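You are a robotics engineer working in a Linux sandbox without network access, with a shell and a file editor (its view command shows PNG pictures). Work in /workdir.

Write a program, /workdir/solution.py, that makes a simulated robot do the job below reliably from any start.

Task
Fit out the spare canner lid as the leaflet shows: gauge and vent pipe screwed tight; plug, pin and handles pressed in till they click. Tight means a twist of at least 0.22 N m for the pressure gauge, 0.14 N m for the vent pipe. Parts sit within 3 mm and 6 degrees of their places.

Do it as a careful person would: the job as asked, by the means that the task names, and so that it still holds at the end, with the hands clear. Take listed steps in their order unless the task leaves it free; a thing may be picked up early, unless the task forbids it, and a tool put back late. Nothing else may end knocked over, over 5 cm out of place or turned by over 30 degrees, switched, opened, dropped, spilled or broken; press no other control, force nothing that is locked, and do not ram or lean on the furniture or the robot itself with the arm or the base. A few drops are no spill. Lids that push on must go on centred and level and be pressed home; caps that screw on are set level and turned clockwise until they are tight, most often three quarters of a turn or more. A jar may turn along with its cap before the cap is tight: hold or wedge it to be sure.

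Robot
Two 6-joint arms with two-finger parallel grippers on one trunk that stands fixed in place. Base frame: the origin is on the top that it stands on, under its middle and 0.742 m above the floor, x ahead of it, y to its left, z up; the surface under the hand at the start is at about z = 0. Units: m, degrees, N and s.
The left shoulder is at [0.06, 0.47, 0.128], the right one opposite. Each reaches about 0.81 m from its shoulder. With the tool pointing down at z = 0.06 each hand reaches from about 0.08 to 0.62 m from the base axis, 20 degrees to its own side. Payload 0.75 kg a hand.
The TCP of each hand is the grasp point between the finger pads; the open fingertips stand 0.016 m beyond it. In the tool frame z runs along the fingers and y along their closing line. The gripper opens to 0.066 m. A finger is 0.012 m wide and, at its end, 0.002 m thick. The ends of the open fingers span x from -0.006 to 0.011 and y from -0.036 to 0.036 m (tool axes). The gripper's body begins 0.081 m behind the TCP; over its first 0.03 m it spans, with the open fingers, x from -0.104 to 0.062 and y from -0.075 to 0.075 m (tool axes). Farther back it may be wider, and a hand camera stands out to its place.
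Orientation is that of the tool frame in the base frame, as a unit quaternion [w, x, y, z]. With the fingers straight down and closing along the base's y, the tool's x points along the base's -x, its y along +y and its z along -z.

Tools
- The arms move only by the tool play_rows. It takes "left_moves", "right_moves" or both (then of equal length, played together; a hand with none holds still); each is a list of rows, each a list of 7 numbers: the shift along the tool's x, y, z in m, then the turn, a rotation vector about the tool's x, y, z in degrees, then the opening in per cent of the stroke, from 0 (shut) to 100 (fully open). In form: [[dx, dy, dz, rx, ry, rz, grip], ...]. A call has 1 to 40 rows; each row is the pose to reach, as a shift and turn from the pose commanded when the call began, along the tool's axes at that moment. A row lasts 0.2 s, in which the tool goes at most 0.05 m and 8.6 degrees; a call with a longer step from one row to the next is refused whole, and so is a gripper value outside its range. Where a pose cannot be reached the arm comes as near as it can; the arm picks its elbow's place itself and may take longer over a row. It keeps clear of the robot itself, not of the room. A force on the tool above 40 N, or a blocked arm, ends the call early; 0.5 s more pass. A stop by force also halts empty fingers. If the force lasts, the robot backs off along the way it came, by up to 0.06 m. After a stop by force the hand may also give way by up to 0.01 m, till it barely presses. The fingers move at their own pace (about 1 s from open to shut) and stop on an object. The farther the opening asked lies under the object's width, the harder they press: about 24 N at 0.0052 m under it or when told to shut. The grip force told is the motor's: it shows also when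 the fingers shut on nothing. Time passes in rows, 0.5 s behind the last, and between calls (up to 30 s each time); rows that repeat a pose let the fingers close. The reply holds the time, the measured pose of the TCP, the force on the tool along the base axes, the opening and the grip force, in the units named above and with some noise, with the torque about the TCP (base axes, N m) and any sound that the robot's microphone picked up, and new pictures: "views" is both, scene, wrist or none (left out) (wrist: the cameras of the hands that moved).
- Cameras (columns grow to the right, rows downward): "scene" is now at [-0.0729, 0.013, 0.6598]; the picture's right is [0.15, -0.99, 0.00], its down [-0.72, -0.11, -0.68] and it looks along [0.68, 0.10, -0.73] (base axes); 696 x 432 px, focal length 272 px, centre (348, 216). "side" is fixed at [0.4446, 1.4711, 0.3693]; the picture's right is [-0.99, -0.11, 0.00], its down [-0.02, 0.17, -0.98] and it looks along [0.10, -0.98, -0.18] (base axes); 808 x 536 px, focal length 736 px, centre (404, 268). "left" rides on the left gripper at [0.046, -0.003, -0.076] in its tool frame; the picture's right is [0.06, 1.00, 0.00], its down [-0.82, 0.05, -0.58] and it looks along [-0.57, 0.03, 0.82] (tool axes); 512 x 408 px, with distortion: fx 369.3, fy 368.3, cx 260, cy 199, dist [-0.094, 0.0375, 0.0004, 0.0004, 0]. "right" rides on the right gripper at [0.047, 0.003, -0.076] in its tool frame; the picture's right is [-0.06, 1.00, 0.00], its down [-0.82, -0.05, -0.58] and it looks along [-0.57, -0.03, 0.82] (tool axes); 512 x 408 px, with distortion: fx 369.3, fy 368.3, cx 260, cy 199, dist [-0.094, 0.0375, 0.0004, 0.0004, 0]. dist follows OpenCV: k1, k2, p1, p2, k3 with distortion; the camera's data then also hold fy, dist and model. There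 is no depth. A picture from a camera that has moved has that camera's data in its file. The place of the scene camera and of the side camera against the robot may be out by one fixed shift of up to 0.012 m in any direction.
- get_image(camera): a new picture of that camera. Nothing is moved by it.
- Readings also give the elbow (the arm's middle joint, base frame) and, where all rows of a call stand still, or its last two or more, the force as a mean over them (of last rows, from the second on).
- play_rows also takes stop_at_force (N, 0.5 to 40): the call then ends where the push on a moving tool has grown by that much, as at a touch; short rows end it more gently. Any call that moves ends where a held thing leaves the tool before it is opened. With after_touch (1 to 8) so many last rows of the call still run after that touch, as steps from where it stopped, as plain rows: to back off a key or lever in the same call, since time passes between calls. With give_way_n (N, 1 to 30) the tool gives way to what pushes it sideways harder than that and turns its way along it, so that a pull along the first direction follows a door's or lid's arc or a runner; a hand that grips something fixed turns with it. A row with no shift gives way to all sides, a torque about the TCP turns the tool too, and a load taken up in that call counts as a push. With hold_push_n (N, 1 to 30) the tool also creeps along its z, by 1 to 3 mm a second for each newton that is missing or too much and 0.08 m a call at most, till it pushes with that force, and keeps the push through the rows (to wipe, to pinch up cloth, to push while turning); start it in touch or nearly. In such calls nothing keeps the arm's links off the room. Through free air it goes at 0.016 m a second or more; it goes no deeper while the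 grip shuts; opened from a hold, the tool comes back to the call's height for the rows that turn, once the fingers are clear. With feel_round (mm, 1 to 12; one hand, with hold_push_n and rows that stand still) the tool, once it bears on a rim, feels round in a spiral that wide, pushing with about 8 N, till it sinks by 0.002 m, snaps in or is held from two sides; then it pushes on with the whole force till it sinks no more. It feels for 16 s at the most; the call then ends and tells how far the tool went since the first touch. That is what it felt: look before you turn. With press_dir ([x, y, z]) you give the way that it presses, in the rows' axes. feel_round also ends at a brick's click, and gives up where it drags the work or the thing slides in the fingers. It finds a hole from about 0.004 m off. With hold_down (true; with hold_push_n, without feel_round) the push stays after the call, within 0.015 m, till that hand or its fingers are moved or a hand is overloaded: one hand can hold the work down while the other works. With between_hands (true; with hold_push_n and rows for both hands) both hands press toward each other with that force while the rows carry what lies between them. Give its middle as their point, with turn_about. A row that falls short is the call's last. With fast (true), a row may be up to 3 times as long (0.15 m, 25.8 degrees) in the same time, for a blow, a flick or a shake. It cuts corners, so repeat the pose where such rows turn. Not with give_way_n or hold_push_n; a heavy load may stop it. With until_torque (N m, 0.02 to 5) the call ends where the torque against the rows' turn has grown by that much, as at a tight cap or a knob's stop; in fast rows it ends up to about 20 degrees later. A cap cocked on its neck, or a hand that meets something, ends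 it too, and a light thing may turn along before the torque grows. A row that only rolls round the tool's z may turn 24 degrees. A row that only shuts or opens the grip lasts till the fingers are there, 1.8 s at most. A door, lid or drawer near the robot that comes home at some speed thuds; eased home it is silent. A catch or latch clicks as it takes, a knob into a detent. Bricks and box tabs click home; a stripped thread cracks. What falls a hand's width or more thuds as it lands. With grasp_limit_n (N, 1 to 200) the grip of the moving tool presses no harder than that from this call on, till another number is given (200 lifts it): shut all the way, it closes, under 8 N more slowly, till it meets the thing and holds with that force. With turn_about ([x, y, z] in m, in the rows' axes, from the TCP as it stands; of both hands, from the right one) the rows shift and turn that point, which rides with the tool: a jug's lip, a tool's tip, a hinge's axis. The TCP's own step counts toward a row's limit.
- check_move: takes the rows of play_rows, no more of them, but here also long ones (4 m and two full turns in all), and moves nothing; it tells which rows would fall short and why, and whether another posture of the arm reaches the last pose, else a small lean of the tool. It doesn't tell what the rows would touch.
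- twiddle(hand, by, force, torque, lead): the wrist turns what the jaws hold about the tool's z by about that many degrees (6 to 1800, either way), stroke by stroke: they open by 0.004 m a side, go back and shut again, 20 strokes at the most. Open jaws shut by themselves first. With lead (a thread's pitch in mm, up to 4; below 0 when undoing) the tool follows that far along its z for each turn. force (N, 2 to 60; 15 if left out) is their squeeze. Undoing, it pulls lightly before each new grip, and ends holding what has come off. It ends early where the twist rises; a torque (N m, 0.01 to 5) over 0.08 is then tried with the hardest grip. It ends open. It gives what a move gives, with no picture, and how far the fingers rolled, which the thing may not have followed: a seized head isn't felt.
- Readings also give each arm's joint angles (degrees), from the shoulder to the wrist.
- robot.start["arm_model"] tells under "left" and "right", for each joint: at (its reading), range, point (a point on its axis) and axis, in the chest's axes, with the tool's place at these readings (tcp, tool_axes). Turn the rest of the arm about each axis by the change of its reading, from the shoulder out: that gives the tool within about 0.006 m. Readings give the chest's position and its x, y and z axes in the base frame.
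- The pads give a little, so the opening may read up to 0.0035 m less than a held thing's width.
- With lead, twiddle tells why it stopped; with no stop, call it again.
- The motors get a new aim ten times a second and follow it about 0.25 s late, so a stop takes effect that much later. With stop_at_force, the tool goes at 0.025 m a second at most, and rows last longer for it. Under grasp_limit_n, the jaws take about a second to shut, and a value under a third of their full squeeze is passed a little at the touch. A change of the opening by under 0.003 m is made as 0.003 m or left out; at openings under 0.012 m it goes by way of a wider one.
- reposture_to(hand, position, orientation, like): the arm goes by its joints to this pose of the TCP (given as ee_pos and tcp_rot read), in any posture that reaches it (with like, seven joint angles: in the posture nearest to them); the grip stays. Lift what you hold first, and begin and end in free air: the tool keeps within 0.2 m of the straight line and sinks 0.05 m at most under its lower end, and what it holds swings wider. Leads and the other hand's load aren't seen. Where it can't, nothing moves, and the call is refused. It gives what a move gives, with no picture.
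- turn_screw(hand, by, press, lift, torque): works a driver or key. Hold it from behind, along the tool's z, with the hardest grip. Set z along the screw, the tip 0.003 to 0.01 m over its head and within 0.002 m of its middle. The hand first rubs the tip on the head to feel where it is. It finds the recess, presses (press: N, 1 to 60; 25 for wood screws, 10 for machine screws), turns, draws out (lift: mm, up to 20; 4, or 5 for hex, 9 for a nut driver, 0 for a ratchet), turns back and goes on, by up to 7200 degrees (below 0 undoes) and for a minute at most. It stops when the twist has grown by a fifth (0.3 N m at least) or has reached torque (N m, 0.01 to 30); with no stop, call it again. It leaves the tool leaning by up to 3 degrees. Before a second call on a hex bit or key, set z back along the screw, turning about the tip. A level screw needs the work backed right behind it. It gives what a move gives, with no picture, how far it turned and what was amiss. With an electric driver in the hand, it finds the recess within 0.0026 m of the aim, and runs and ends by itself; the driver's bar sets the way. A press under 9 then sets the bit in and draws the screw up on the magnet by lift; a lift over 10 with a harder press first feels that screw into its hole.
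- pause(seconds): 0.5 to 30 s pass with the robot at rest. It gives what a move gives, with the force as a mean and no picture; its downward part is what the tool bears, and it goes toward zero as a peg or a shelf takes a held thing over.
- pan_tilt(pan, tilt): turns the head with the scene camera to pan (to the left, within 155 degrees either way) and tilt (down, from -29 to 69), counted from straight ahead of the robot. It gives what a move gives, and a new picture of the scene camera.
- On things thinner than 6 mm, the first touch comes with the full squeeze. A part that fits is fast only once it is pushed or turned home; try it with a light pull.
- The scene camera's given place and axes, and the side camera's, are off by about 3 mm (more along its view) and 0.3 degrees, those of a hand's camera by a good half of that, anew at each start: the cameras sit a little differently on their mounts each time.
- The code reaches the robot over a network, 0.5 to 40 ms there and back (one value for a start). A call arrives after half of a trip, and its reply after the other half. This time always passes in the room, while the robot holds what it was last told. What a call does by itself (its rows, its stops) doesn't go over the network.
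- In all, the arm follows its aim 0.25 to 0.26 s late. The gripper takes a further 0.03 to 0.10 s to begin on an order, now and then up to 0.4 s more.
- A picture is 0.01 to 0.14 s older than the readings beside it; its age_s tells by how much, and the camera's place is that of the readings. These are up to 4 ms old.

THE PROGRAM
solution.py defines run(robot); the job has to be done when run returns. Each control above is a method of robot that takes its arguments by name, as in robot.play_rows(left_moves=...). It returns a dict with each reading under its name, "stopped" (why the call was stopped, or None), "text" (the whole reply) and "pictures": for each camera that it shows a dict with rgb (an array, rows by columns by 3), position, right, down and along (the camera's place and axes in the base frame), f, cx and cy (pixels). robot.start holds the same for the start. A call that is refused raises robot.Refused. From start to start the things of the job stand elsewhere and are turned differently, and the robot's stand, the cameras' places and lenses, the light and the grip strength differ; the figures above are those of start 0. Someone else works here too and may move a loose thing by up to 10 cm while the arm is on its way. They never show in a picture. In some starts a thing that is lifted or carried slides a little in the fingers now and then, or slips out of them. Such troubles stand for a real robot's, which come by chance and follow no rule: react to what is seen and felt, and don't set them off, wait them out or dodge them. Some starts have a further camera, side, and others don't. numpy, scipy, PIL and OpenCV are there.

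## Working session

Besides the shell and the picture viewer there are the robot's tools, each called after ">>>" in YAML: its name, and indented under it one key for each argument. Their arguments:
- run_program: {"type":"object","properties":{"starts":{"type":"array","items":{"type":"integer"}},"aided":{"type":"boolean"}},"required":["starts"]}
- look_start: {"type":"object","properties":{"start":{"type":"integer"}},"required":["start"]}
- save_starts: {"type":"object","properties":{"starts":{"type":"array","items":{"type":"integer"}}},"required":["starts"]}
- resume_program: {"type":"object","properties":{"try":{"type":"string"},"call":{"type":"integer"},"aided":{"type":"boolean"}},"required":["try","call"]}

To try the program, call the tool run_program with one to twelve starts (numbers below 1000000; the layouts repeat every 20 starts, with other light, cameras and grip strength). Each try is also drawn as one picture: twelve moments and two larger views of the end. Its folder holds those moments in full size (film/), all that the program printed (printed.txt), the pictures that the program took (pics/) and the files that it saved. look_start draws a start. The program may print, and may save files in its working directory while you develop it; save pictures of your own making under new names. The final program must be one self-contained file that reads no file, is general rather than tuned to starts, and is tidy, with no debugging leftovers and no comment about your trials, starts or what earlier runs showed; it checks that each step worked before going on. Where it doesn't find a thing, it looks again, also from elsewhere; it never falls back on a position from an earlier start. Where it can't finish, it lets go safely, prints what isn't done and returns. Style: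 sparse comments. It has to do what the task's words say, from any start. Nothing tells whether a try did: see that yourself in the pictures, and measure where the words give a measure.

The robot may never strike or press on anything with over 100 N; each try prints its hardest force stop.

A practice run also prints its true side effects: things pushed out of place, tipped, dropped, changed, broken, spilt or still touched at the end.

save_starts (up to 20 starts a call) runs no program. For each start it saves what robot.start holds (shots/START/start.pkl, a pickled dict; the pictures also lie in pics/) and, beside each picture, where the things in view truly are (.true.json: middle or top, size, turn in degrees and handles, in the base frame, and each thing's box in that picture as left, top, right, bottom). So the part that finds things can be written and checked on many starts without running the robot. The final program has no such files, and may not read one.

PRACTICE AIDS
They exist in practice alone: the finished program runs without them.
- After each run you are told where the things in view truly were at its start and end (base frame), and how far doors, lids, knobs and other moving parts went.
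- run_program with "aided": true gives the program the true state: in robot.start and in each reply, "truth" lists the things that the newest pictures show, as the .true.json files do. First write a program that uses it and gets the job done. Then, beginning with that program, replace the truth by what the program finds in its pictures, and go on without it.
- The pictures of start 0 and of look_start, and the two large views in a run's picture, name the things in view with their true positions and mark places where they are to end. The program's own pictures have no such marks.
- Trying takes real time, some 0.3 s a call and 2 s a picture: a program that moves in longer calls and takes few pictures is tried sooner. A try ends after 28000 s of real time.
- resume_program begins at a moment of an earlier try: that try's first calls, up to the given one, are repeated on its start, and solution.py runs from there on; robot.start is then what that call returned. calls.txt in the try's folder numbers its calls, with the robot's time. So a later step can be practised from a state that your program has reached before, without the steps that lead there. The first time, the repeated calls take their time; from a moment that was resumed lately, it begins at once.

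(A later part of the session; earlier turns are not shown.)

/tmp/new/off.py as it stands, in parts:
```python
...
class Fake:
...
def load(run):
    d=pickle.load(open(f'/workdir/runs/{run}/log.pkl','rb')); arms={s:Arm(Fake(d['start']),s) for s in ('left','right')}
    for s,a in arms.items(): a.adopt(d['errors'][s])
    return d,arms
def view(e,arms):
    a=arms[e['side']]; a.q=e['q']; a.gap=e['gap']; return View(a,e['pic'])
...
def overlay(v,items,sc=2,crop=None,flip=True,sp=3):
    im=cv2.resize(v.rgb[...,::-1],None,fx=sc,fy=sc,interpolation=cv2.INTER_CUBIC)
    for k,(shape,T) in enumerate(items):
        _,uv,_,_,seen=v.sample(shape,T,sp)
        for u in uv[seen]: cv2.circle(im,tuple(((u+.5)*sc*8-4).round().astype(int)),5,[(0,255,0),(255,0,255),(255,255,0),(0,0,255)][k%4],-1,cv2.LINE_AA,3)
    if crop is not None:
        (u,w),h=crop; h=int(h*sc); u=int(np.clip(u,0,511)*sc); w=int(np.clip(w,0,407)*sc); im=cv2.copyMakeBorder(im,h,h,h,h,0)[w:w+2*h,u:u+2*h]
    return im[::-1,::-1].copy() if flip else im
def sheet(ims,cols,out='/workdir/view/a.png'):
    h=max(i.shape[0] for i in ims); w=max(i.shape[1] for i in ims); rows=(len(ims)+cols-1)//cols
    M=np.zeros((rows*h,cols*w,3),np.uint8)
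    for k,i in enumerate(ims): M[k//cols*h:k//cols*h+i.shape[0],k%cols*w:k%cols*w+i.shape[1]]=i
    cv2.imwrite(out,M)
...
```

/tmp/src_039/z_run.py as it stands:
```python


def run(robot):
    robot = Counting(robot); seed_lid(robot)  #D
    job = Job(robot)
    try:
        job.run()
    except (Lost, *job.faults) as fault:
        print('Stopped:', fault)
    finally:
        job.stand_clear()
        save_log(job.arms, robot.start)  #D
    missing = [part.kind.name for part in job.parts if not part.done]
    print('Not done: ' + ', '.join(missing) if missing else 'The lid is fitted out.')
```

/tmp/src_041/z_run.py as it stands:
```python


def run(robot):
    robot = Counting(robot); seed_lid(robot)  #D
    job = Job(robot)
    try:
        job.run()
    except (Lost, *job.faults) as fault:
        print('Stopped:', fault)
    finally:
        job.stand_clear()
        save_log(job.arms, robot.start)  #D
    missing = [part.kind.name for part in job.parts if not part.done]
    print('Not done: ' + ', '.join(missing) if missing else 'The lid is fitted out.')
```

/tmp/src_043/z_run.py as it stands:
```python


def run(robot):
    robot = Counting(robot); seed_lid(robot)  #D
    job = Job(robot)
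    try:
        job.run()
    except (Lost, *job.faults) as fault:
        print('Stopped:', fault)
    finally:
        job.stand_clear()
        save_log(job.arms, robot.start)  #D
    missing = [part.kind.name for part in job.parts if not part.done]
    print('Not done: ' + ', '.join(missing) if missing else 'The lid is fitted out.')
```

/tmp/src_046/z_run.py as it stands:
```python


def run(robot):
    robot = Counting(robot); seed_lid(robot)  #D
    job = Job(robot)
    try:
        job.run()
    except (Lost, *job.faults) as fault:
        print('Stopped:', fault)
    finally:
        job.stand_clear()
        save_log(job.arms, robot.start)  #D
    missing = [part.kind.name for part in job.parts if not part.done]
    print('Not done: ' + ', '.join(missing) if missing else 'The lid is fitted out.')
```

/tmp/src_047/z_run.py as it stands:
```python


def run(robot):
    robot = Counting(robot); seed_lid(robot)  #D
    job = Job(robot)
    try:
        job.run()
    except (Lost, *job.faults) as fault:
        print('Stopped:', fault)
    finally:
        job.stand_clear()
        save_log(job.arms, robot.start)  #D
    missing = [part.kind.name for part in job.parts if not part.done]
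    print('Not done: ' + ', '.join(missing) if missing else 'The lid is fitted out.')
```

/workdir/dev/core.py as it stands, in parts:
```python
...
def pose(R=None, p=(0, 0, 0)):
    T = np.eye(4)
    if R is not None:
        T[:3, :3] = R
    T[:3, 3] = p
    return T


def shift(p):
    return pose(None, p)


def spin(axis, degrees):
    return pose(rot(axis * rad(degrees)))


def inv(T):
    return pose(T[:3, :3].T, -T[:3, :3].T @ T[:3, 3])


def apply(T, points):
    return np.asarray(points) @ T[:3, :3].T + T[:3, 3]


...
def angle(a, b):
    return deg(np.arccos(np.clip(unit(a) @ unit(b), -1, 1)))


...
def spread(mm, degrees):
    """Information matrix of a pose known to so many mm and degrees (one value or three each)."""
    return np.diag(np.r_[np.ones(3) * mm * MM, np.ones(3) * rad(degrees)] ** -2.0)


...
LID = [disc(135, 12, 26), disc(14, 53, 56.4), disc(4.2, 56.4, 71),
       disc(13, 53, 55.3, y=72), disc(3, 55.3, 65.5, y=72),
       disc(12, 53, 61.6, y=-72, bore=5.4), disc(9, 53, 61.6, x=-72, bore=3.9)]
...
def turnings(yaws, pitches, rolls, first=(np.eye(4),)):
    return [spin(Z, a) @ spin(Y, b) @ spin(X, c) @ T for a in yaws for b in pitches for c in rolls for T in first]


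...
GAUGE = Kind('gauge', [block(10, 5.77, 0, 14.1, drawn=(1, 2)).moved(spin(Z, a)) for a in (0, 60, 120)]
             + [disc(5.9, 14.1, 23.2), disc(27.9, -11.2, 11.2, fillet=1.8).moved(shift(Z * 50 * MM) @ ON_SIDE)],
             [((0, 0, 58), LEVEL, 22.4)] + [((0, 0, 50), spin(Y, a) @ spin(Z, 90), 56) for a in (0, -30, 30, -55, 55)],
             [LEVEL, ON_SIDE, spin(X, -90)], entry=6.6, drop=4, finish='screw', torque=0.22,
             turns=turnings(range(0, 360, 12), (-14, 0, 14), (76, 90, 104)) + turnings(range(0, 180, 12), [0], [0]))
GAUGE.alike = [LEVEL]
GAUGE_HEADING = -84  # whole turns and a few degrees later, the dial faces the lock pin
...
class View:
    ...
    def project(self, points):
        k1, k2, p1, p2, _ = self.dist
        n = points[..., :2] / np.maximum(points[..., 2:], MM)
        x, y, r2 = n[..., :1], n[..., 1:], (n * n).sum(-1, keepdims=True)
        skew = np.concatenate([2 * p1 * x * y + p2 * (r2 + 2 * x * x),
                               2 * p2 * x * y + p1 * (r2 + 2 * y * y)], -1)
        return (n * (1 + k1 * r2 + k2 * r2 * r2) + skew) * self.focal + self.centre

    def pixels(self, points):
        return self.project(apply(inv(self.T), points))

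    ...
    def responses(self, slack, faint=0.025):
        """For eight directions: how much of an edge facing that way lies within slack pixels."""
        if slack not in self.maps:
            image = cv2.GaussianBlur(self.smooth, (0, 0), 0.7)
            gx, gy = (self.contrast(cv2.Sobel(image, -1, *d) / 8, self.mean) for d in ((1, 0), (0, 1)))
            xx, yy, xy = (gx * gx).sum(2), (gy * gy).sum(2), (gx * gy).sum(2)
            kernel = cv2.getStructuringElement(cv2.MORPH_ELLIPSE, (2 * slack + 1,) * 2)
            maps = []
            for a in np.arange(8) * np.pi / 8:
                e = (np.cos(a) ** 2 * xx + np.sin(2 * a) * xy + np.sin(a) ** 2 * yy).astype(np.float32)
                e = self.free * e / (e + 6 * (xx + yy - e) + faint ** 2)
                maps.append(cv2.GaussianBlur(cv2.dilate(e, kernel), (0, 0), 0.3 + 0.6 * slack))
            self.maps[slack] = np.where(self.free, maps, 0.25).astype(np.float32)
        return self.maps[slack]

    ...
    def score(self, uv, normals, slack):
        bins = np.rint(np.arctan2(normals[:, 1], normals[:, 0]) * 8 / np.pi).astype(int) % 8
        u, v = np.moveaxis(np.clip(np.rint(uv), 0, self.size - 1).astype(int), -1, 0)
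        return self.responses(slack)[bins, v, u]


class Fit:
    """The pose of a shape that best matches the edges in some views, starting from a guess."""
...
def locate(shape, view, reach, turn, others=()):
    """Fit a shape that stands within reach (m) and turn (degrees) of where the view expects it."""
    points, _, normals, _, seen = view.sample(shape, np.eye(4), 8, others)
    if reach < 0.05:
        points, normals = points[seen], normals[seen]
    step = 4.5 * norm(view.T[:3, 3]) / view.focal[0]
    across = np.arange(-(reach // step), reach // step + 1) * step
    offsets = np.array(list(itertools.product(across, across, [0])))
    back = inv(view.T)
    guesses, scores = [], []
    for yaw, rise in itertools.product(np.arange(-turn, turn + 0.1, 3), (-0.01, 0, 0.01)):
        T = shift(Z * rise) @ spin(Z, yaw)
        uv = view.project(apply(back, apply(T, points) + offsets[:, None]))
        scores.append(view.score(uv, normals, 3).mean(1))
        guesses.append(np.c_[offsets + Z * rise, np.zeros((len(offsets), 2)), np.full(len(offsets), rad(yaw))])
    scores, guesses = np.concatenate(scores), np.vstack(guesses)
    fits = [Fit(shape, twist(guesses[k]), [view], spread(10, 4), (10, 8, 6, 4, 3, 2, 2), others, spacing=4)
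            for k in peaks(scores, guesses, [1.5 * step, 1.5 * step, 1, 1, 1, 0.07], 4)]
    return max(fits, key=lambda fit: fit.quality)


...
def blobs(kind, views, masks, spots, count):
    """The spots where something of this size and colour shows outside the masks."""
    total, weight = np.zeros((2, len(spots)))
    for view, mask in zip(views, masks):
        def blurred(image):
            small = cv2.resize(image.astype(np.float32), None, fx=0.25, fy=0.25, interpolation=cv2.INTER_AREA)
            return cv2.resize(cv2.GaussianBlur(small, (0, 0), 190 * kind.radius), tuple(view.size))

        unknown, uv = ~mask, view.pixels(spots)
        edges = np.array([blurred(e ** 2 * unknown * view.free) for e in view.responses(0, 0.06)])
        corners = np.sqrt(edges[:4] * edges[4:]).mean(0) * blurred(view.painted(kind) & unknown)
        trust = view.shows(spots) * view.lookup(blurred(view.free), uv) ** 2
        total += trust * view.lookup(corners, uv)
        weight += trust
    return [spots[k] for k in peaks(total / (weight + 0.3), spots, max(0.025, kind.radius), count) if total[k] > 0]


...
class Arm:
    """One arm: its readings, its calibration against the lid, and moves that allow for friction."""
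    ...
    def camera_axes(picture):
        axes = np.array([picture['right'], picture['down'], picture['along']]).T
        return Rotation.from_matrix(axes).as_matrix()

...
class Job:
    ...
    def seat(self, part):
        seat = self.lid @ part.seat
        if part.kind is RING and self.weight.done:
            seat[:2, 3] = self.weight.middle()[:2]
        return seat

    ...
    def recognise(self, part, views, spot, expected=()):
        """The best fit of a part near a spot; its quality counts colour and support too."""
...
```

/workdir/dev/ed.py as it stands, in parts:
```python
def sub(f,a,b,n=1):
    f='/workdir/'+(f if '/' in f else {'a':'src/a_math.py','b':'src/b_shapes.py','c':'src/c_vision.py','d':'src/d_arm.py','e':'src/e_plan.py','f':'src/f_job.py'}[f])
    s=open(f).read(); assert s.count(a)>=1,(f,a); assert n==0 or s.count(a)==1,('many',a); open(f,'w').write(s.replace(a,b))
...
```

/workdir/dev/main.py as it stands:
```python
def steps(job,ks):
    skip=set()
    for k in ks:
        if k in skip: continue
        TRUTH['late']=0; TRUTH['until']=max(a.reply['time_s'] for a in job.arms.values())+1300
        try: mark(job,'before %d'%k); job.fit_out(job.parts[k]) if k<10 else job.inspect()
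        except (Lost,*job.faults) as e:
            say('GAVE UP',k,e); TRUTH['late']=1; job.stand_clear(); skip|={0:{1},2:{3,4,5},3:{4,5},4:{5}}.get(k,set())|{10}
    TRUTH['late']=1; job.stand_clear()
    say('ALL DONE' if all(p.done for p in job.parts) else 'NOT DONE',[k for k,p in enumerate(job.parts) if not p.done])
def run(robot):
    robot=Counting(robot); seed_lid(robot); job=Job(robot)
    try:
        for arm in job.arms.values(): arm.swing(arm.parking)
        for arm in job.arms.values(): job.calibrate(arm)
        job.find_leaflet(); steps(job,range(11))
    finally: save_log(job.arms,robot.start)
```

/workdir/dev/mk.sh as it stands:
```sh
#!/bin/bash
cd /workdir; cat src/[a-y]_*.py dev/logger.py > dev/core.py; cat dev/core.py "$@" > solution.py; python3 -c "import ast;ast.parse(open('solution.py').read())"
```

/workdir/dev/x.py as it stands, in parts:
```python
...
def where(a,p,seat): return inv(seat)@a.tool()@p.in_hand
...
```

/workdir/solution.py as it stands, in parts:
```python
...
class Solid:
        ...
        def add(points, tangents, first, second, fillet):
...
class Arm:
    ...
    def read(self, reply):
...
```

```bash
cd /workdir; cat dev/ed.py; cat src/e_plan.py; cat dev/off.py
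```

```text
def sub(f,a,b,n=1):
    f='/workdir/'+(f if '/' in f else {'a':'src/a_math.py','b':'src/b_shapes.py','c':'src/c_vision.py','d':'src/d_arm.py','e':'src/e_plan.py','f':'src/f_job.py'}[f])
    s=open(f).read(); assert s.count(a)>=1,(f,a); assert n==0 or s.count(a)==1,('many',a); open(f,'w').write(s.replace(a,b))
def cut(f,a,b,new):
    f='/workdir/'+(f if '/' in f else {'a':'src/a_math.py','b':'src/b_shapes.py','c':'src/c_vision.py','d':'src/d_arm.py','e':'src/e_plan.py','f':'src/f_job.py'}[f])
    s=open(f).read(); assert s.count(a)==1,(s.count(a),a); i=s.index(a); j=s.index(b,i) if b else len(s); open(f,'w').write(s[:i]+new+s[j:])
# ---------------------------------------------------------------- planning

FINGERTIP = np.array([4, 0, 16]) * MM


def hand_points(gap):
    """Points on the gripper in its tool frame, and the room that each should keep."""
    points = []
    for back in (0, 3, 6, 10, 15, 21, 28, 36, 45, 53, 61, 70):
        low, high = np.interp(back, (0, 68), (-1.1, -26)), np.interp(back, (0, 44, 61), (8.9, 17, 26))
        for x in np.linspace(low, high, 3 + back // 20):
            for y in (0.1 * max(back - 16, 0), 2 + 0.45 * min(back, 55)):
                points += [(x, sign * (y + gap / 2 / MM), 16 - back) for sign in (1, -1)]
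    points += itertools.product((-20, 0, 20), np.linspace(-75, 75, 11), (-62,))
    points += itertools.product((-22, 22), np.linspace(-75, 75, 7), (-85, -111))
    points += itertools.product(np.linspace(-105, -40, 4), (-25, 0, 25), (-85, -135))
    points += itertools.product((32, 47, 62), (-22, 0, 22), (-72, -111))
    points = np.array(points) * MM
    return points, np.interp(points[:, 2], (-0.07, 0.016), (4 * MM, 0))


def limb_points(arm, q):
    chain = [arm.base @ T for T in frames(q + arm.offset)]
    return np.vstack([np.linspace(chain[2][:3, 3], chain[4][:3, 3], 7), apply(chain[5], [(0, 0, -0.15)])])


def stand_solids(arm):
    stand = placed([disc(112, -128, -114), disc(72, -114, -55), disc(58, -55, 10)], arm.base)
    mast = [disc(55, 0, 75), disc(35, 0, 600).moved(shift((0.005, 0, 0.02)) @ spin(Y, -20))]
    return stand + placed(mast, arm.base @ inv(arm.shoulder))


def arm_solids(arm):
    chain = [arm.base @ T for T in frames(arm.q + arm.offset)]
    return [disc(60, 0, 310, x=15).moved(chain[1]), disc(50, -30, 340).moved(chain[2]),
            block(83, 75, -200, -65, x=-21).moved(chain[5]), block(25, 60, -65, 16).moved(chain[5])]


class Grasp:
    """A way to hold a part: the tool's pose in the part's frame, and what that costs."""

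    def __init__(self, kind, index, azimuth, slant, depth, spare=14):
        frame, self.width = kind.grips[index]
        self.key = index, slant, depth, 0 if kind.round else azimuth
        self.upright = slant == 0 and frame[2, 2] > 0.9 and frame[0, 3] == 0
        self.pad = np.array([0 if self.upright and kind.finish == 'screw' else 3, 0, 16 - depth]) * MM
        self.frame = frame @ spin(Z, azimuth)
        self.T = self.frame @ spin(Y, 180 - slant) @ shift(-self.pad)
        self.squared = np.array([kind is not GAUGE or self.width < 0.05, False, True])
        self.opening = min(self.width + spare * MM, STROKE)
        askew = abs(frame[2, 1]) * (kind is not HANDLE) * (1 + kind.round)
        self.cost = 2.5 / depth + 20 * abs(frame[0, 3]) + askew - 0.5 * self.upright

    def fits(self, gap):
        return -4.5 * MM < gap - self.width < 1.5 * MM


class Planner:
    """Chooses grasps, viewpoints and routes that the arm reaches and that touch nothing."""

    def __init__(self, job, arm, part=None, cramped=False):
        self.arm, self.part, self.scene = arm, part, job.scene(arm, part)
        self.spare, self.least_room = (7, -0.8 * MM) if cramped else (14, 0.8 * MM)
        self.kind, self.hands, self.grasps, self.pick_costs = part and part.kind, {}, [], {}

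    def hand(self, gap):
        if gap not in self.hands:
            self.hands[gap] = hand_points(gap)
        return self.hands[gap]

    def room(self, tools, gap, extra=(), care=1):
        points, margins = self.hand(gap)
        return clearance(np.array([apply(T, points) for T in tools]), care * margins, self.scene + list(extra))

    def allowed(self, *tools, ask=True):
        """Close to its own body the robot refuses some poses."""
        points, stand = self.hand(STROKE)[0], stand_solids(self.arm)
        return all(min(solid.distance(apply(T, points)).min() for solid in stand) > (0.055 if ask else 0.04)
                   or ask and self.arm.may_go(self.arm.joints(T, margin=-9)) for T in tools)

    def strain(self, tools, margin=4):
        """How awkward these tool poses are for the arm; None if it cannot take them one after another."""
        qs = [self.arm.joints(T, margin) for T in tools]
        if any(q is None for q in qs) or np.abs(np.diff(qs, axis=0)).max(initial=0) > 0.8:
            return None
        q = deg(qs[0])
        return ((angle(tools[0][:3, 2], -Z) / 50) ** 2 + (q[5] / 300) ** 2 + (q[3] / 150) ** 2
                + max(0, 55 - q[2]) ** 2 / 600 + max(0, 35 - q[4]) ** 2 / 400)

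    def pick_poses(self, T, grasp):
        at = T @ grasp.T
        return [at, shift(Z * 0.035) @ at, at @ shift(-Z * 0.02), at @ shift(-Z * 0.045)]

    def pick_cost(self, T, grasp):
        key = T.tobytes(), grasp
        if key not in self.pick_costs:
            at, above, *back = self.pick_poses(T, grasp)
            own = placed(self.kind.shape, T)
            room = min(self.room([at], grasp.width + 2 * MM), self.room([at], grasp.opening))
            fine = (room > self.least_room and self.room([at, *back], grasp.opening, own) > self.least_room
                    and self.room([at], grasp.width + 2 * MM, own) > -1.2 * MM
                    and clearance(limb_points(self.arm, self.arm.joints(at)), 0.05, self.scene) > 0
                    and self.allowed(at, above, back[-1], ask=T is self.part.T))
            self.pick_costs[key] = 0.8 * np.exp(-room / (2.5 * MM)) if fine else np.inf
        return self.pick_costs[key]

    def place_poses(self, T, grasp):
        at = T @ grasp.T
        return [at, shift(Z * (self.kind.entry + 0.02)) @ at, at @ shift(-Z * 0.04)]

    def best_place(self, places, grasp, held=False):
        """The cheapest place for the part in this grasp, as (cost, place); until it is held, with room to spare."""
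        margin, care, needed = (1.5, 1, -1.5 * MM) if held else (4, 2, 0.5 * MM)
        options = [(self.strain(self.place_poses(T, grasp), margin), k) for k, T in enumerate(places)]
        best = np.inf, None
        for strain, k in sorted(option for option in options if option[0] is not None):
            if strain >= best[0]:
                break
            at, above, back = self.place_poses(places[k], grasp)
            room = min(self.room([at, between(at, above, 0.5), above], grasp.width, care=care),
                       self.room([at, back], grasp.opening, care=care))
            cost = strain + 0.8 * np.exp(-max(room, needed) / (2.5 * MM))
            if room > needed and cost < best[0] and self.allowed(at, above, back):
                best = cost, places[k]
        return best

    def picks(self, T):
        """Reachable grasps of the part where it lies at T, the easiest first."""
        if not self.grasps:
            slants = [0, 180] + [s * a for s in (1, -1) for a in (12, 25, 33, 40, 47, 54, 62, 75, 90, 105, 120, 130, 140, 150, 165)]
            for index, (frame, _) in enumerate(self.kind.grips):
                azimuths = range(0, 360, 15 if self.kind.round and frame[2, 2] > 0.9 else 180)
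                self.grasps += [Grasp(self.kind, index, *choice, self.spare) for choice in itertools.product(azimuths, slants, (2.5, 4, 6, 9, 13))]
        tools = T @ np.array([grasp.T for grasp in self.grasps])
        tips = apply_all(tools, np.array([[-1, 0, 16], [9, 0, 16], [-104, 0, -81], [68, 0, -66]]) * MM)
        fair = (tools[:, 2, 2] < -0.4) & (np.abs(tools[:, 2, 1]) < 0.68) & (tips[..., 2].min(1) > 0)
        found = []
        for grasp, tool in itertools.compress(zip(self.grasps, tools), fair):
            strain = None if self.arm.joints(tool) is None else self.strain(self.pick_poses(T, grasp))
            if strain is not None:
                again = sum(np.exp(-norm((tool - tried) * [2, 2, 2, 50]) ** 2) for tried in self.part.tried)
                found.append((strain + grasp.cost + 2 * tool[2, 1] ** 2 + again, grasp))
        return sorted(found, key=by_cost)

    def transfer(self, T, places, costs):
        """The best (cost, grasp) that takes the part from T to one of the places in one go."""
        best = np.inf, None
        for cost, grasp in self.picks(T):
            if cost >= best[0]:
                break
            if grasp.key not in costs:
                costs[grasp.key] = self.best_place(places, grasp)[0]
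            if cost + costs[grasp.key] < best[0]:
                best = min(best, (cost + costs[grasp.key] + self.pick_cost(T, grasp), grasp), key=by_cost)
        return best

    def free_spots(self):
        """Roomy places on the board or on the table beside it."""
        spots = np.array([(x, y * self.arm.sign, 0) for x in np.arange(-0.22, 0.145, 0.01) for y in np.arange(0.15, 0.455, 0.01)])
        off_board = BOARD[0].distance(spots + Z * 0.006)
        spots[off_board < 0, 2] = 0.012
        to_rim = np.where(off_board < 0, (BOARD[0].half - np.abs(apply(BOARD[0].back, spots)))[:, :2].min(1) + 0.01, off_board)
        room = np.min([to_rim] + [solid.distance(spots + Z * 0.008) for solid in self.scene if solid not in BOARD], 0)
        ease = np.minimum(room, self.kind.radius + 0.025) - 0.1 * np.abs(norm(spots - self.arm.base[:3, 3], axis=1) - 0.36)
        ease -= 0.3 * np.maximum(0.14 - np.min([solid.distance(spots) for solid in stand_solids(self.arm)], 0), 0)
        return [spots[k] for k in peaks(ease, spots, 0.08, 3) if room[k] > self.kind.radius + 4 * MM]

    def plan(self, seats):
        """A grasp that leads to the seats; with it, if that takes two goes, places to set the part down."""
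        costs = {}
        best = *self.transfer(self.part.T, seats, costs), None
        movable = any(self.pick_cost(self.part.T, grasp) < np.inf for _, grasp in self.picks(self.part.T))
        for rest in self.kind.rests if best[0] > 3.5 and movable else ():
            yaws = [0] if self.kind.round and rest[2, 2] > 0.9 else range(0, 360, 30)
            stops = [shift(spot) @ spin(Z, yaw) @ rest for spot in self.free_spots() for yaw in yaws]
            onward = [min(self.transfer(T, seats, costs)[0], 20 + 5 * (abs(rest[2, 2] - self.part.T[2, 2]) < 0.3)) for T in stops]
            for allowed in (0.5, 1.5, 3):
                places = [T @ alike for T, cost in zip(stops, onward) if cost < min(onward) + allowed for alike in self.kind.alike]
                cost, grasp = self.transfer(self.part.T, places, {})
                best = min(best, (cost + min(onward, default=0) + allowed + 1, grasp, places), key=by_cost)
                if grasp:
                    break
        say('plan', self.kind.name, best[0], best[1] and best[1].key, 'direct' if best[2] is None else 'set down %s' % fmt(best[2][0]))  #D
        return best[1:]

    def route(self, goal, load=np.zeros((0, 3))):
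        """Joint positions that lead to the goal through free air."""
        arm = self.arm
        points, margins = self.hand(round(arm.gap, 3))
        points, margins = np.vstack([points, load]), np.r_[margins, np.zeros(len(load))]

        def room(qs, wanted):
            wanted = np.reshape(wanted, (-1, 1))
            return min(clearance(np.array([apply(arm.tool(q), points) for q in qs]), margins + wanted, self.scene),
                       clearance(np.array([limb_points(arm, q) for q in qs]), 0.045 + wanted, self.scene))

        ends = [room([q], 0) - 2 * MM for q in (arm.q, goal)]

        def free(a, b):
            qs = np.linspace(a, b, 2 + int(np.abs((b - a) * [1, 1, 1, 0.6, 0.6, 0.3]).max() / rad(2.5)))
            tips = np.array([arm.tool(q)[:3, 3] for q in qs])
            wanted = [least + ample * norm(tips - arm.tool(q)[:3, 3], axis=1) / 0.07 for least, q in zip(ends, (arm.q, goal))]
            return room(qs, np.minimum(np.minimum(*wanted), ample)) > 0

        def ways_out(q):
            T = arm.tool(q)
            ways = [arm.joints(shift(Z * up) @ T @ shift(-Z * back), margin=1)
                    for up, back in ((0.03, 0), (0.07, 0), (0.12, 0), (0, 0.04), (0.04, 0.05), (0.1, 0.05))]
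            ways += [q + rad([0, -lift, 0.35 * lift, 0, 0, 0]) for lift in (8, 16, 26, 38)]
            return [q] + [way for way in ways if way is not None and way[1] > rad(-45)
                          and np.abs(way - q).max() < 1.2 and free(q, way)]

        for ample in (0.018, 0.008) if self.allowed(arm.tool(goal)) else ():
            if free(arm.q, goal):
                return [goal]
            ways = [[arm.q, a, b, goal] for a, b in itertools.product(ways_out(arm.q), ways_out(goal))]
            for stops in sorted(ways, key=lambda stops: np.abs(np.diff(stops, axis=0)[:, :5]).max(1).sum()):
                if free(*stops[1:3]):
                    return stops[1:]
        return None

    def viewpoints(self, point, radius):
        """Routes, each from where the arm then is, to see a point from well separated directions."""
        options, rays = [], []
        for yaw, pitch, far in itertools.product(range(0, 360, 20), (-25, -5, 15), (1, 1.25, 1.6)):
            T = self.arm.aimed_at(point, yaw, pitch, (0.15 + radius) * far)
            q, eye = self.arm.joints(T), (T @ self.arm.mount)[:3, 3]
            if q is not None and not covered(self.scene, [point + (radius + 0.01) * unit(eye - point)], eye)[0]:
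                options.append((q, T, unit(eye - point), far))
        while options:
            worth = [min([60] + [angle(ray, other) for other in rays]) - 40 * far
                     - 5 * np.abs(q - self.arm.q).max() + 10 * ray[2] for q, _, ray, far in options]
            q, T, ray, _ = options.pop(int(np.argmax(worth)))
            stops = T[2, 3] > point[2] + 0.045 and self.room([T], STROKE) > 0.02 and self.route(q)
            if stops:
                rays.append(ray)
                yield stops

    def overviews(self, spots, turn):
        """Joint positions from which, between them, the camera sees these spots from above."""
        arm, sight, options = self.arm, self.arm.sight, []
        inner = cv2.erode(sight.free.astype(np.uint8), np.ones((37, 37), np.uint8)) > 0
        for spot, yaw, pitch in itertools.product(spots[::len(spots) // 30 + 1], range(turn, 360, 60), (-22, 5)):
            T = arm.aimed_at(spot, yaw, pitch, 0.29)
            q, camera = arm.joints(T), T @ arm.mount
            if q is not None and abs(q[5]) < rad(125):
                local, rays = apply(inv(camera), spots), camera[:3, 3] - spots
                shown = sight.lookup(inner, sight.project(local)) & (local[:, 2] > 0.1) & (norm(rays, axis=1) < 0.38)
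                options.append((q, T, shown & (unit(rays)[:, 2] > 0.6) & ~covered(self.scene, spots, camera[:3, 3])))
        chosen, unseen = [], np.ones(len(spots), bool)
        while options:
            q, T, shown = options.pop(int(np.argmax([(option[2] & unseen).sum() for option in options])))
            if (shown & unseen).sum() < 3:
                break
            if self.room([T], STROKE) > 0.025 and clearance(limb_points(arm, q), 0.07, self.scene) > 0:
                chosen.append(q)
                unseen &= ~shown
        return sorted(chosen, key=lambda q: -arm.sign * q[0])


import sys,pickle,glob,time; sys.path.insert(0,'/workdir/dev')
from core import *
np.set_printoptions(suppress=True,linewidth=220,precision=4)
class Fake:
    Refused=KeyError
    def __init__(s,start): s.start=start
def _may(a,q):
    P=apply(frames(q)[-1],hand_points(.04)[0]); return disc(100,-140,-55).distance(P).min()>.015
Arm.may_go=_may
def load(run):
    d=pickle.load(open(f'/workdir/runs/{run}/log.pkl','rb')); arms={s:Arm(Fake(d['start']),s) for s in ('left','right')}
    for s,a in arms.items(): a.adopt(d['errors'][s])
    return d,arms
def view(e,arms):
    a=arms[e['side']]; a.q=e['q']; a.gap=e['gap']; return View(a,e['pic'])
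def show(x): return (np.array(x)*[1e3,1e3,1e3,57.3,57.3,57.3]).round(1)
def overlay(v,items,sc=2,crop=None,flip=True,sp=3):
    im=cv2.resize(v.rgb[...,::-1],None,fx=sc,fy=sc,interpolation=cv2.INTER_CUBIC)
    for k,(shape,T) in enumerate(items):
        _,uv,_,_,seen=v.sample(shape,T,sp)
        for u in uv[seen]: cv2.circle(im,tuple(((u+.5)*sc*8-4).round().astype(int)),5,[(0,255,0),(255,0,255),(255,255,0),(0,0,255)][k%4],-1,cv2.LINE_AA,3)
    if crop is not None:
        (u,w),h=crop; h=int(h*sc); u=int(np.clip(u,0,511)*sc); w=int(np.clip(w,0,407)*sc); im=cv2.copyMakeBorder(im,h,h,h,h,0)[w:w+2*h,u:u+2*h]
    return im[::-1,::-1].copy() if flip else im
def sheet(ims,cols,out='/workdir/view/a.png'):
    h=max(i.shape[0] for i in ims); w=max(i.shape[1] for i in ims); rows=(len(ims)+cols-1)//cols
    M=np.zeros((rows*h,cols*w,3),np.uint8)
    for k,i in enumerate(ims): M[k//cols*h:k//cols*h+i.shape[0],k%cols*w:k%cols*w+i.shape[1]]=i
    cv2.imwrite(out,M)
def label(im,t): cv2.putText(im,t,(3,12),0,0.42,(0,255,0),1); return im
def state(run,name):
    d=pickle.load(open(f'/workdir/runs/{run}/log.pkl','rb')); job=thaw(Fake(d['start']),run,name); return d,job
def worst(pl,q,gap,load=np.zeros((0,3))):
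    pts,mg=hand_points(gap); pts=np.vstack([pts,load]); mg=np.r_[mg,np.zeros(len(load))]; P=apply(pl.arm.tool(q),pts); L=limb_points(pl.arm,q)
    a=min(((s.distance(P)-mg).min(),k,(s.distance(P)-mg).argmin()) for k,s in enumerate(pl.scene)); b=min(((s.distance(L)-.045).min(),k) for k,s in enumerate(pl.scene))
    return 'hand %.1f pt %s solid %s %s | limb %.1f %s'%(a[0]*1e3,fmt(pts[a[2]]*1e3),fmt(pl.scene[a[1]].T[:3,3]*1e3),fmt(pl.scene[a[1]].half*1e3),b[0]*1e3,fmt(pl.scene[b[1]].T[:3,3]*1e3))
```

```bash
cd /workdir; ls runs/047_start122 | head; ls runs/047_start122/pics | wc -l; grep -n "gauge" runs/047_start122/log.txt | tail -40 | cut -c1-200; ls runs/047_start122/pics | tail -30 | tr '\n' ' '
```

```text
calls.txt
film
film.png
log.txt
pics
printed.txt
solution.py
210
39:86|370|268   suspect gauge (170.15 -378.87 18.82) 2 0.70 (169.89 -378.70 18.75)
40:86|370|268 sight gauge (0.70) (169.89 -378.70 18.75)
66:145|555|410 examine gauge 3 (0.76) (170.22 -379.20 19.67) true-est (-1.22 1.20 -0.67) tilt 100/99.8 yaw 54.0
69:475|769|410 plan gauge 3.77 (3, 54, 6, 180) direct
74:486|793|478 DROP gauge (146.47 -187.00 96.32)
75:488|795|481 TROUBLE gauge injected
93:508|948|530   suspect gauge (147.52 -185.81 20.00) 1 0.26 (135.83 -168.60 30.58)
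94:508|952|530   suspect gauge (-0.28 -0.55 99.34) 1 0.30 (23.83 -4.29 82.02)
95:508|956|530   suspect gauge (109.00 -109.00 20.00) 2 0.40 (114.81 -115.74 35.40)
96:508|963|530   suspect gauge (121.00 -65.00 20.00) 2 0.15 (110.41 -90.32 36.38)
97:508|967|530   suspect gauge (65.00 -113.00 38.85) 3 0.35 (92.20 -135.07 39.58)
98:508|970|530   suspect gauge (121.00 -161.00 20.00) 2 0.30 (113.59 -135.54 36.20)
99:508|976|530   suspect gauge (73.00 -101.00 44.30) 3 0.33 (98.71 -125.10 35.44)
100:508|982|530   suspect gauge (161.00 -97.00 20.00) 2 0.12 (131.39 -120.61 14.33)
101:508|982|530 sight gauge (0.40) (114.81 -115.74 35.40)
102:514|1022|575 examine gauge 3 (0.33) (114.27 -114.98 35.26) true-est (-1.27 -2.02 4.74) tilt 94/103.9 yaw 88.0
114:534|1160|638   suspect gauge (147.52 -185.81 20.00) 4 0.10 (142.54 -182.93 21.06)
115:534|1169|638   suspect gauge (-0.28 -0.55 99.34) 2 0.26 (4.06 0.03 101.26)
116:534|1182|638   suspect gauge (113.00 -109.00 20.00) 3 0.41 (113.91 -116.48 38.85)
117:534|1191|638   suspect gauge (69.00 -97.00 49.75) 2 0.34 (95.11 -92.58 70.81)
118:534|1199|638   suspect gauge (133.00 -153.00 20.00) 5 0.28 (119.82 -126.09 33.92)
119:534|1207|638   suspect gauge (121.00 -141.00 20.00) 4 0.41 (111.92 -117.07 37.57)
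120:534|1212|638   suspect gauge (85.00 -61.00 60.65) 3 0.25 (107.21 -88.25 55.41)
121:534|1216|638   suspect gauge (157.00 -97.00 20.00) 3 0.17 (134.20 -120.40 16.72)
122:534|1216|638 sight gauge (0.41 0.41) (113.91 -116.48 38.85)
123:540|1257|683 examine gauge 3 (0.42) (113.19 -116.78 37.86) true-est (-0.19 -0.22 2.14) tilt 94/100.0 yaw 88.0
124:547|1283|707 examine gauge 3 (0.36) (114.88 -116.17 35.65) true-est (-1.88 -0.83 4.35) tilt 94/103.7 yaw 88.0
133:558|1346|743   suspect gauge (147.00 375.00 20.00) 2 0.28 (156.21 383.54 21.06)
134:558|1353|743   suspect gauge (179.00 331.00 20.00) 2 0.36 (198.28 344.89 26.15)
135:558|1357|743   suspect gauge (179.00 275.00 20.00) 1 0.27 (168.27 248.12 32.66)
136:558|1362|743   suspect gauge (179.00 103.00 20.00) 1 0.32 (200.51 85.99 39.43)
137:558|1371|743   suspect gauge (-117.00 291.00 20.00) 3 0.39 (-129.09 286.77 35.57)
138:558|1383|743   suspect gauge (127.00 339.00 20.00) 3 0.22 (116.02 317.83 34.65)
139:558|1392|743   suspect gauge (111.00 295.00 20.00) 3 0.14 (109.61 273.15 34.87)
140:558|1406|743   suspect gauge (99.00 383.00 20.00) 3 0.36 (128.71 371.89 39.92)
141:558|1412|743   suspect gauge (-161.00 275.00 20.00) 3 0.29 (-149.95 268.29 38.09)
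142:558|1412|743 sight gauge (0.39) (-129.09 286.77 35.57)
146:565|1463|788 examine gauge 3 (0.19) (-141.18 277.51 30.98) true-est (254.18 -394.51 9.02) tilt 94/92.1 yaw 88.0
156:606|1650|910   suspect gauge (147.52 -185.81 20.00) 3 0.22 (122.62 -163.19 25.81)
157:606|1665|910   suspect gauge (-0.28 -0.55 99.34) 3 0.25 (-0.09 -4.79 92.71)
625_right.json 625_right.png 627_right.json 627_right.png 629_right.json 629_right.png 631_right.json 631_right.png 633_right.json 633_right.png 635_right.json 635_right.png 638_right.json 638_right.png 641_right.json 641_right.png 643_right.json 643_right.png 645_right.json 645_right.png 647_right.json 647_right.png 649_right.json 649_right.png 651_right.json 651_right.png 653_right.json 653_right.png 656_right.json 656_right.png 
```

```bash
cd /workdir; ls runs/047_start122/pics | awk -F_ '$1>=508 && $1<=548' | grep png | tr '\n' ' '; python3 - <<'E'
import cv2,glob,numpy as np
fs=[f for f in sorted(glob.glob('runs/047_start122/pics/*_right.png')) if 509<=int(f.split('/')[-1][:3])<=515 or 535<=int(f.split('/')[-1][:3])<=541]
print(fs)
ims=[cv2.imread(f)[::-1,::-1] for f in fs[:6]]
while len(ims)<6: ims.append(np.zeros_like(ims[0]))
cv2.imwrite('view/a.png',np.vstack([np.hstack(ims[:3]),np.hstack(ims[3:6])]))
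E
```

```text
515_right.png 524_right.png 531_right.png 533_right.png 536_right.png 538_right.png 540_right.png 542_right.png 545_right.png ['runs/047_start122/pics/515_right.png', 'runs/047_start122/pics/536_right.png', 'runs/047_start122/pics/538_right.png', 'runs/047_start122/pics/540_right.png']
```

View /workdir/view/a.png

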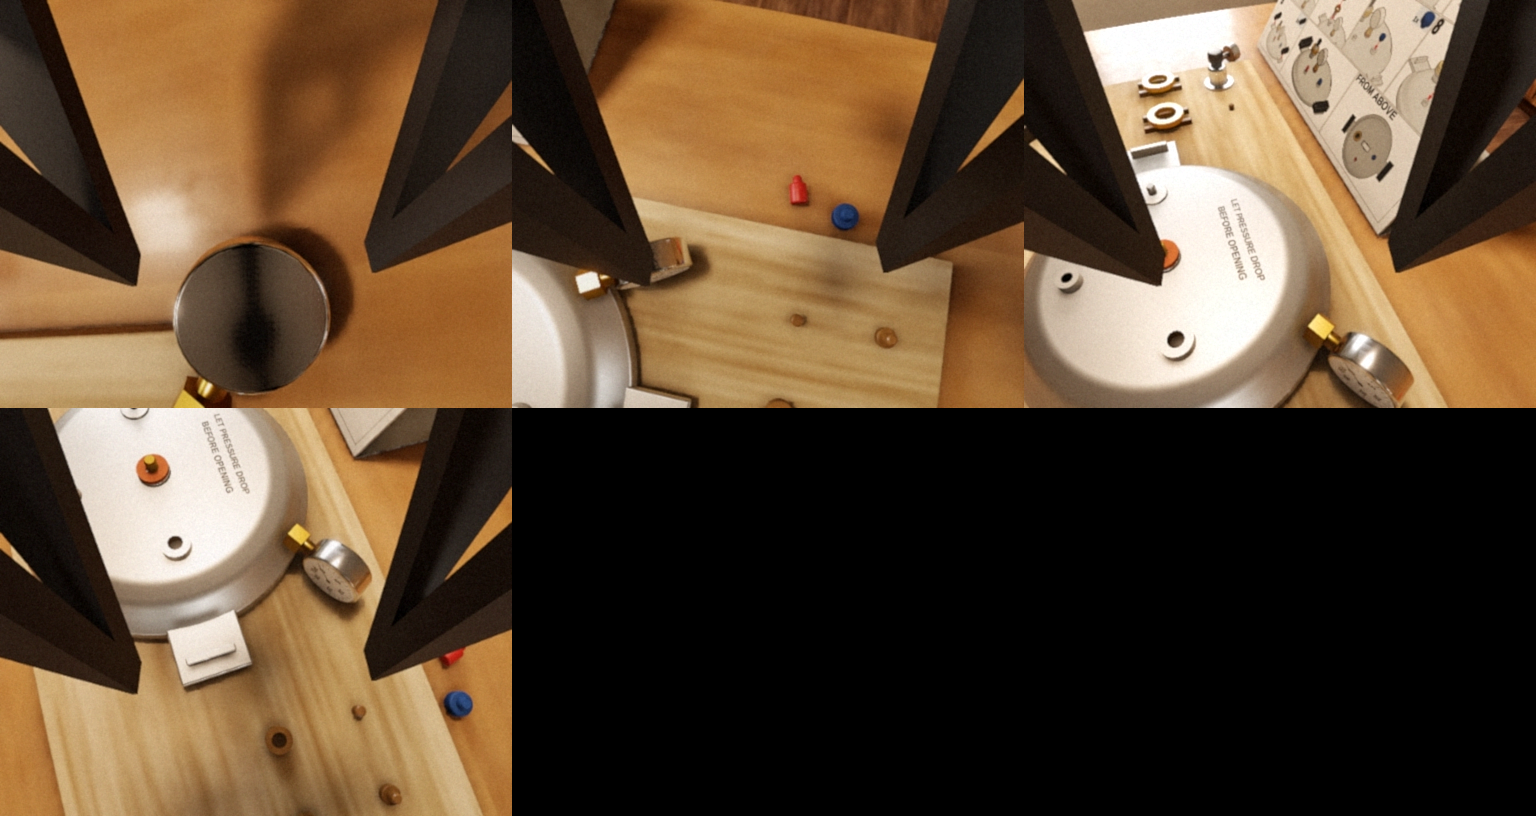

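```bash
cd /workdir; PYTHONPATH=dev python3 - <<'E'
from ed import *
sub('b',"""             turns=turnings(range(0, 360, 12), (-14, 0, 14), (76, 90, 104)) + turnings(range(0, 180, 12), [0], [0]))""",
"""             turns=turnings(range(0, 360, 12), (-14, 0, 14), (76, 90, 104))
             + turnings(range(0, 180, 12), (0, -70, 70, -92, 92), [0]))""")
sub('c',"""how much of an edge facing that way lies within slack pixels.""","""how much (of 255) of an edge facing that way lies within slack pixels.""")
sub('c',"""self.maps[slack] = np.where(self.free, maps, 0.25).astype(np.float32)""","""self.maps[slack] = np.rint(255 * np.where(self.free, maps, 0.25)).astype(np.uint8)""")
sub('c',"""        return self.responses(slack)[bins, v, u]""","""        return self.responses(slack)[bins, v, u] / np.float32(255)""")
sub('c',"""blurred(e ** 2 * unknown * view.free)""","""blurred((e / 255) ** 2 * unknown * view.free)""")
sub('c',"""        uv = view.project(apply(back, apply(T, points) + offsets[:, None]))
        scores.append(view.score(uv, normals, 3).mean(1))
""","""        for some in np.array_split(offsets, 1 + len(offsets) // 200):
            uv = view.project(apply(back, apply(T, points) + some[:, None]))
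            scores.append(view.score(uv, normals, 3).mean(1))
""")
sub('src/z_run.py',"except (Lost, *job.faults) as fault:","except Exception as fault:")
E
grep -n "\.rgb" src/*.py; cat dev/s6.py | head -40; ls dev
```

```text
src/c_vision.py:10:        self.arm, self.q, self.gap, self.rgb = arm, arm.q.copy(), arm.gap, picture['rgb']
src/c_vision.py:14:        self.size = np.array(self.rgb.shape[1::-1])
src/c_vision.py:15:        self.smooth = cv2.GaussianBlur(self.rgb.astype(np.float32), (0, 0), 0.7)
src/c_vision.py:44:        mask = np.ones(self.rgb.shape[:2], np.uint8)
from rp import *
def hugging(job,p,rng):
    known=[s for s in job.known(p)+job.leaflet if s not in BOARD]; k=p.kind; g=1 if p.side=='left' else -1
    rests=[r for r in k.rests if not(k is HANDLE and abs(r[2,0])>.5 or k is GAUGE and r[2,2]>.9)]; R=spin(Z,rng.uniform(0,360))@rests[rng.integers(len(rests))]
    a=rng.uniform(20,160) if rng.random()<.5 else rng.uniform(60,120); u=apply(spin(Z,g*a),X)
    if rng.random()<.2:
        for _ in range(50):
            T=shift(apply(spin(Z,g*rng.uniform(0,180)),X)*rng.uniform(.02,.09)+Z*.0528)@R
            if clearance(apply(T,k.hull)+Z*.002,0,known)>.001: return T
    for r in np.arange(.135,.3,.001):
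        T=shift(u*r+Z*.012)@R
        if clearance(apply(T,k.hull)+Z*.0015,0,known)>.001: return shift(u*rng.uniform(0,.006))@T
if __name__=='__main__':
  rng=np.random.default_rng(int(sys.argv[1])); t00=time.time()
  while time.time()-t00<float(sys.argv[2]):
    run=runs[rng.integers(len(runs))]; k=int(rng.choice([0,1,2,3,4,5,6,7,8])); n=int(run[9:])
    d,job,p,*_=setup(n,k); leaf(job,d); T=hugging(job,p,rng); t0=time.time()
    if T is None: continue
    p.T=tidy(p.kind,T); a=job.arms[p.side]; a.q=a.parking; out=''
    for cramped in (False,True):
        g,pl=Planner(job,a,p,cramped).plan(job.seats(p)); out+=' %.1f'%msg[-1][2]
        if g: break
    print(n,k,p.kind.name[:4],fmt(apply(T,p.kind.middle)*1e3),'%.0f'%angle(T[:3,2],Z),out,'%.0fs'%(time.time()-t0),flush=True)
    if not g: pickle.dump((n,k,T),open('/tmp/hug_%d_%d_%d.pkl'%(n,k,rng.integers(1000)),'wb'))
ba.py
c1.pkl
c1.py
c2.pkl
c3.pkl
c3.py
c4.py
c5.py
c6.py
c7.py
cm1.py
cm2.py
col.py
core.py
crop.py
d1.py
d2.py
d3.py
d4.py
d5.py
d6.py
d7.py
d8.py
d9.py
dims.py
dims2.py
drop.py
ed.py
f1.py
f2.py
fg.py
g.py
h1.py
k1.py
k2.py
kin.py
lf.py
lf2.py
lf3.py
lib0.py
logger.py
lt.py
m1.py
m2.py
m3.py
main.py
may1.py
mk.sh
mkres.sh
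mont.py
off.py
p1.py
p2.py
p3.py
p4.py
p5.py
p6.py
pr.py
q.py
q2.py
q3.py
q4.py
rel.py
res.py
rp.py
s1.py
s2.py
s3.py
s4.py
s5.py
s6.py
t1.py
t10.py
t11.py
t12.py
t13.py
t14.py
t2.py
t3.py
t4.py
t5.py
t6.py
t7.py
t8.py
t9.py
tq.py
tr.py
v1.py
v2.py
v3.py
v4.py
v5.py
v6.py
w.py
x.py
x1.py
```

```bash
cd /workdir; dev/mk.sh dev/main.py; cat runs/047_start122/pics/538_right.json | head -c 900; grep -n "^53[4-9]\|^540" runs/047_start122/calls.txt | cut -c1-200 | head; cat dev/rp.py | head -30
```

```text
{"position": [0.2767, -0.17, 0.2976], "right": [-0.9145, 0.4019, -0.0458], "down": [0.2775, 0.7057, 0.6518], "along": [0.2943, 0.5834, -0.7569], "f": 369.3, "cx": 260.0, "cy": 199.0, "fy": 368.3, "dist": [-0.094, 0.0375, 0.0004, 0.0004, 0], "model": "radial", "age_s": 0.048}534:534 638.4 s play_rows
535:535 671.9 s play_rows
536:536 672.6 s play_rows
537:537 677.0 s play_rows
538:538 677.7 s play_rows
539:539 682.5 s play_rows
540:540 683.2 s play_rows
from p1 import *
def may(a,q):
    ASK[0]+=1; P=apply(a.tool(q),hand_points(STROKE)[0]); return all(s.distance(P).min()>m*MM for s,m in zip(stand_solids(a),(28,25,7,10,10)))
Arm.may_go=may
def displaced(job,p,rng):
    known=job.known(p)+job.leaflet; T0=p.T
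    for _ in range(200):
        a=rng.uniform(0,7); v=rng.uniform(.02,.1)*np.array([np.cos(a),np.sin(a),0]); c=apply(T0,p.kind.middle)
        T=shift(c+v)@spin(Z,rng.uniform(-30,30))@shift(-c)@T0
        H=apply(T,p.kind.hull); on=BOARD[0].distance(H*[1,1,0]+Z*.006)<0
        if on.any() and not on.all(): continue
        T=shift(Z*(.012*on.all()-H[:,2].min()))@T
        if clearance(apply(T,p.kind.hull)+Z*.0035,0,[s for s in known if s not in BOARD])>.003: return T
if __name__=='__main__':
  rng=np.random.default_rng(int(sys.argv[1])); t00=time.time()
  while time.time()-t00<float(sys.argv[2]):
    run=runs[rng.integers(len(runs))]; k=int(rng.choice([0,1,1,2,2,3,4,5,6,7,7,8,9])); n=int(run[9:])
    d,job,p,*_=setup(n,k); leaf(job,d); T=displaced(job,p,rng); t0=time.time()
    if T is None: continue
    p.T=tidy(p.kind,T); line=chain(job,p)
    print(n,k,p.kind.name[:4],fmt(apply(T,p.kind.middle)*1e3),line,'%.0fs'%(time.time()-t0),flush=True)
    if any(w in line for w in ('NONE','LOOP','R1','R2')): pickle.dump((n,k,T,line),open('/tmp/bad_%d_%d_%d.pkl'%(n,k,rng.integers(1000)),'wb'))
```

```bash
cd /workdir/dev; cat > s7.py <<'E'
from off import *
import json
d,arms=load('047_start128'); arm=arms['right']; job=Job(Fake(d['start'])); job.arms=arms
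class V(View):
    T=None
views=[]
for n in (536,538,540):
    p=json.load(open(f'../runs/047_start122/pics/{n}_right.json')); p['rgb']=cv2.imread(f'../runs/047_start122/pics/{n}_right.png')[...,::-1].copy()
    arm.gap=.066; v=V(arm,p); v.T=shift((-.245,.005,0))@pose(Arm.camera_axes(p),p['position'])
    best=None
    for pitch,rl in itertools.product((-3,0,3),(-3,0,3)):
        T0=v.T; v.T=T0@spin(X,pitch)@spin(Y,rl); f=locate(LID,v,.04,6); f=Fit(LID,f.T,[v],spread(20,8),(10,6,4,3,2,2))
        if best is None or f.quality>best[0]: best=(f.quality,inv(f.T)@v.T)
        v.T=T0
    print(n,best[0]); v.T=best[1]; views.append(v)
p=job.parts[1]; job.parts[0].T=job.seat(job.parts[0])
for vs in (views[1:],):
    t=time.time(); f=job.recognise(p,vs,np.array([.113,-.109,.02])); print(f.quality,apply(f.T,p.kind.middle)*1e3,angle(f.T[:3,2],Z),time.time()-t)
sheet([overlay(v,[(GAUGE.shape,f.T),(LID,np.eye(4))],1) for v in views],3)
E
python3 s7.py
```

```text
536 0.8635360057542033
538 0.6324758337673642
540 0.625235552178471
0.7070323664781654 [ 114.0711 -116.9044   38.2215] 93.25223807571197 2.297424554824829
```

```bash
cd /workdir; cat > dev/final.py <<'E'
import glob,re,ast
s=''.join(open(f).read() for f in sorted(glob.glob('/workdir/src/[a-z]_*.py')))
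s='\n'.join(l for l in s.split('\n') if not l.rstrip().endswith('#D'))
s=re.sub(r'\n+(# -{20,} \w[^\n]*)\n+',r'\n\n\n\1\n\n',s)
s=re.sub(r'\n{4,}','\n\n\n',s).rstrip()+'\n'
ast.parse(s); open('/workdir/solution.py','w').write(s)
print(len(s.split('\n')),'lines;',[ (i+1,len(l)) for i,l in enumerate(s.split('\n')) if len(l)>120])
E
python3 dev/final.py; python3 -m pyflakes solution.py; python3 -m pycodestyle --max-line-length=120 solution.py | head; grep -n "say\|note\|mark(\|truth\|fmt\|open(" solution.py; grep -n "#" solution.py
python3 - <<'E'
import re,collections,ast
s=open('/workdir/solution.py').read(); t=ast.parse(s)
c=collections.Counter(re.findall(r'\w+',s))
names=set()
for n in ast.walk(t):
    if isinstance(n,(ast.FunctionDef,ast.ClassDef)): names.add(n.name)
    if isinstance(n,ast.Name) and isinstance(n.ctx,ast.Store): names.add(n.id)
    if isinstance(n,ast.Attribute) and isinstance(n.ctx,ast.Store): names.add(n.attr)
    if isinstance(n,ast.arg): names.add(n.arg)
print([n for n in names if c[n]<2])
E
```

```text
1802 lines; [(220, 128), (285, 122), (301, 121), (589, 123), (1054, 132), (1057, 147), (1083, 130), (1086, 127), (1088, 123), (1100, 130), (1102, 131), (1125, 126), (1197, 125), (1356, 124), (1376, 126), (1412, 123), (1437, 123), (1443, 125), (1444, 131), (1483, 135)]
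103:# ---------------------------------------------------------------- shapes
253:# ---------------------------------------------------------------- parts
309:GAUGE_HEADING = -84  # whole turns and a few degrees later, the dial faces the lock pin
338:# ---------------------------------------------------------------- pictures
643:# ---------------------------------------------------------------- arms
925:# ---------------------------------------------------------------- planning
1184:# ---------------------------------------------------------------- the job
1272:    # the scene, and getting about in it
1322:    # looking
1508:    # handling
[]
python3.13: No module named pyflakes
python3.13: No module named pycodestyle
```

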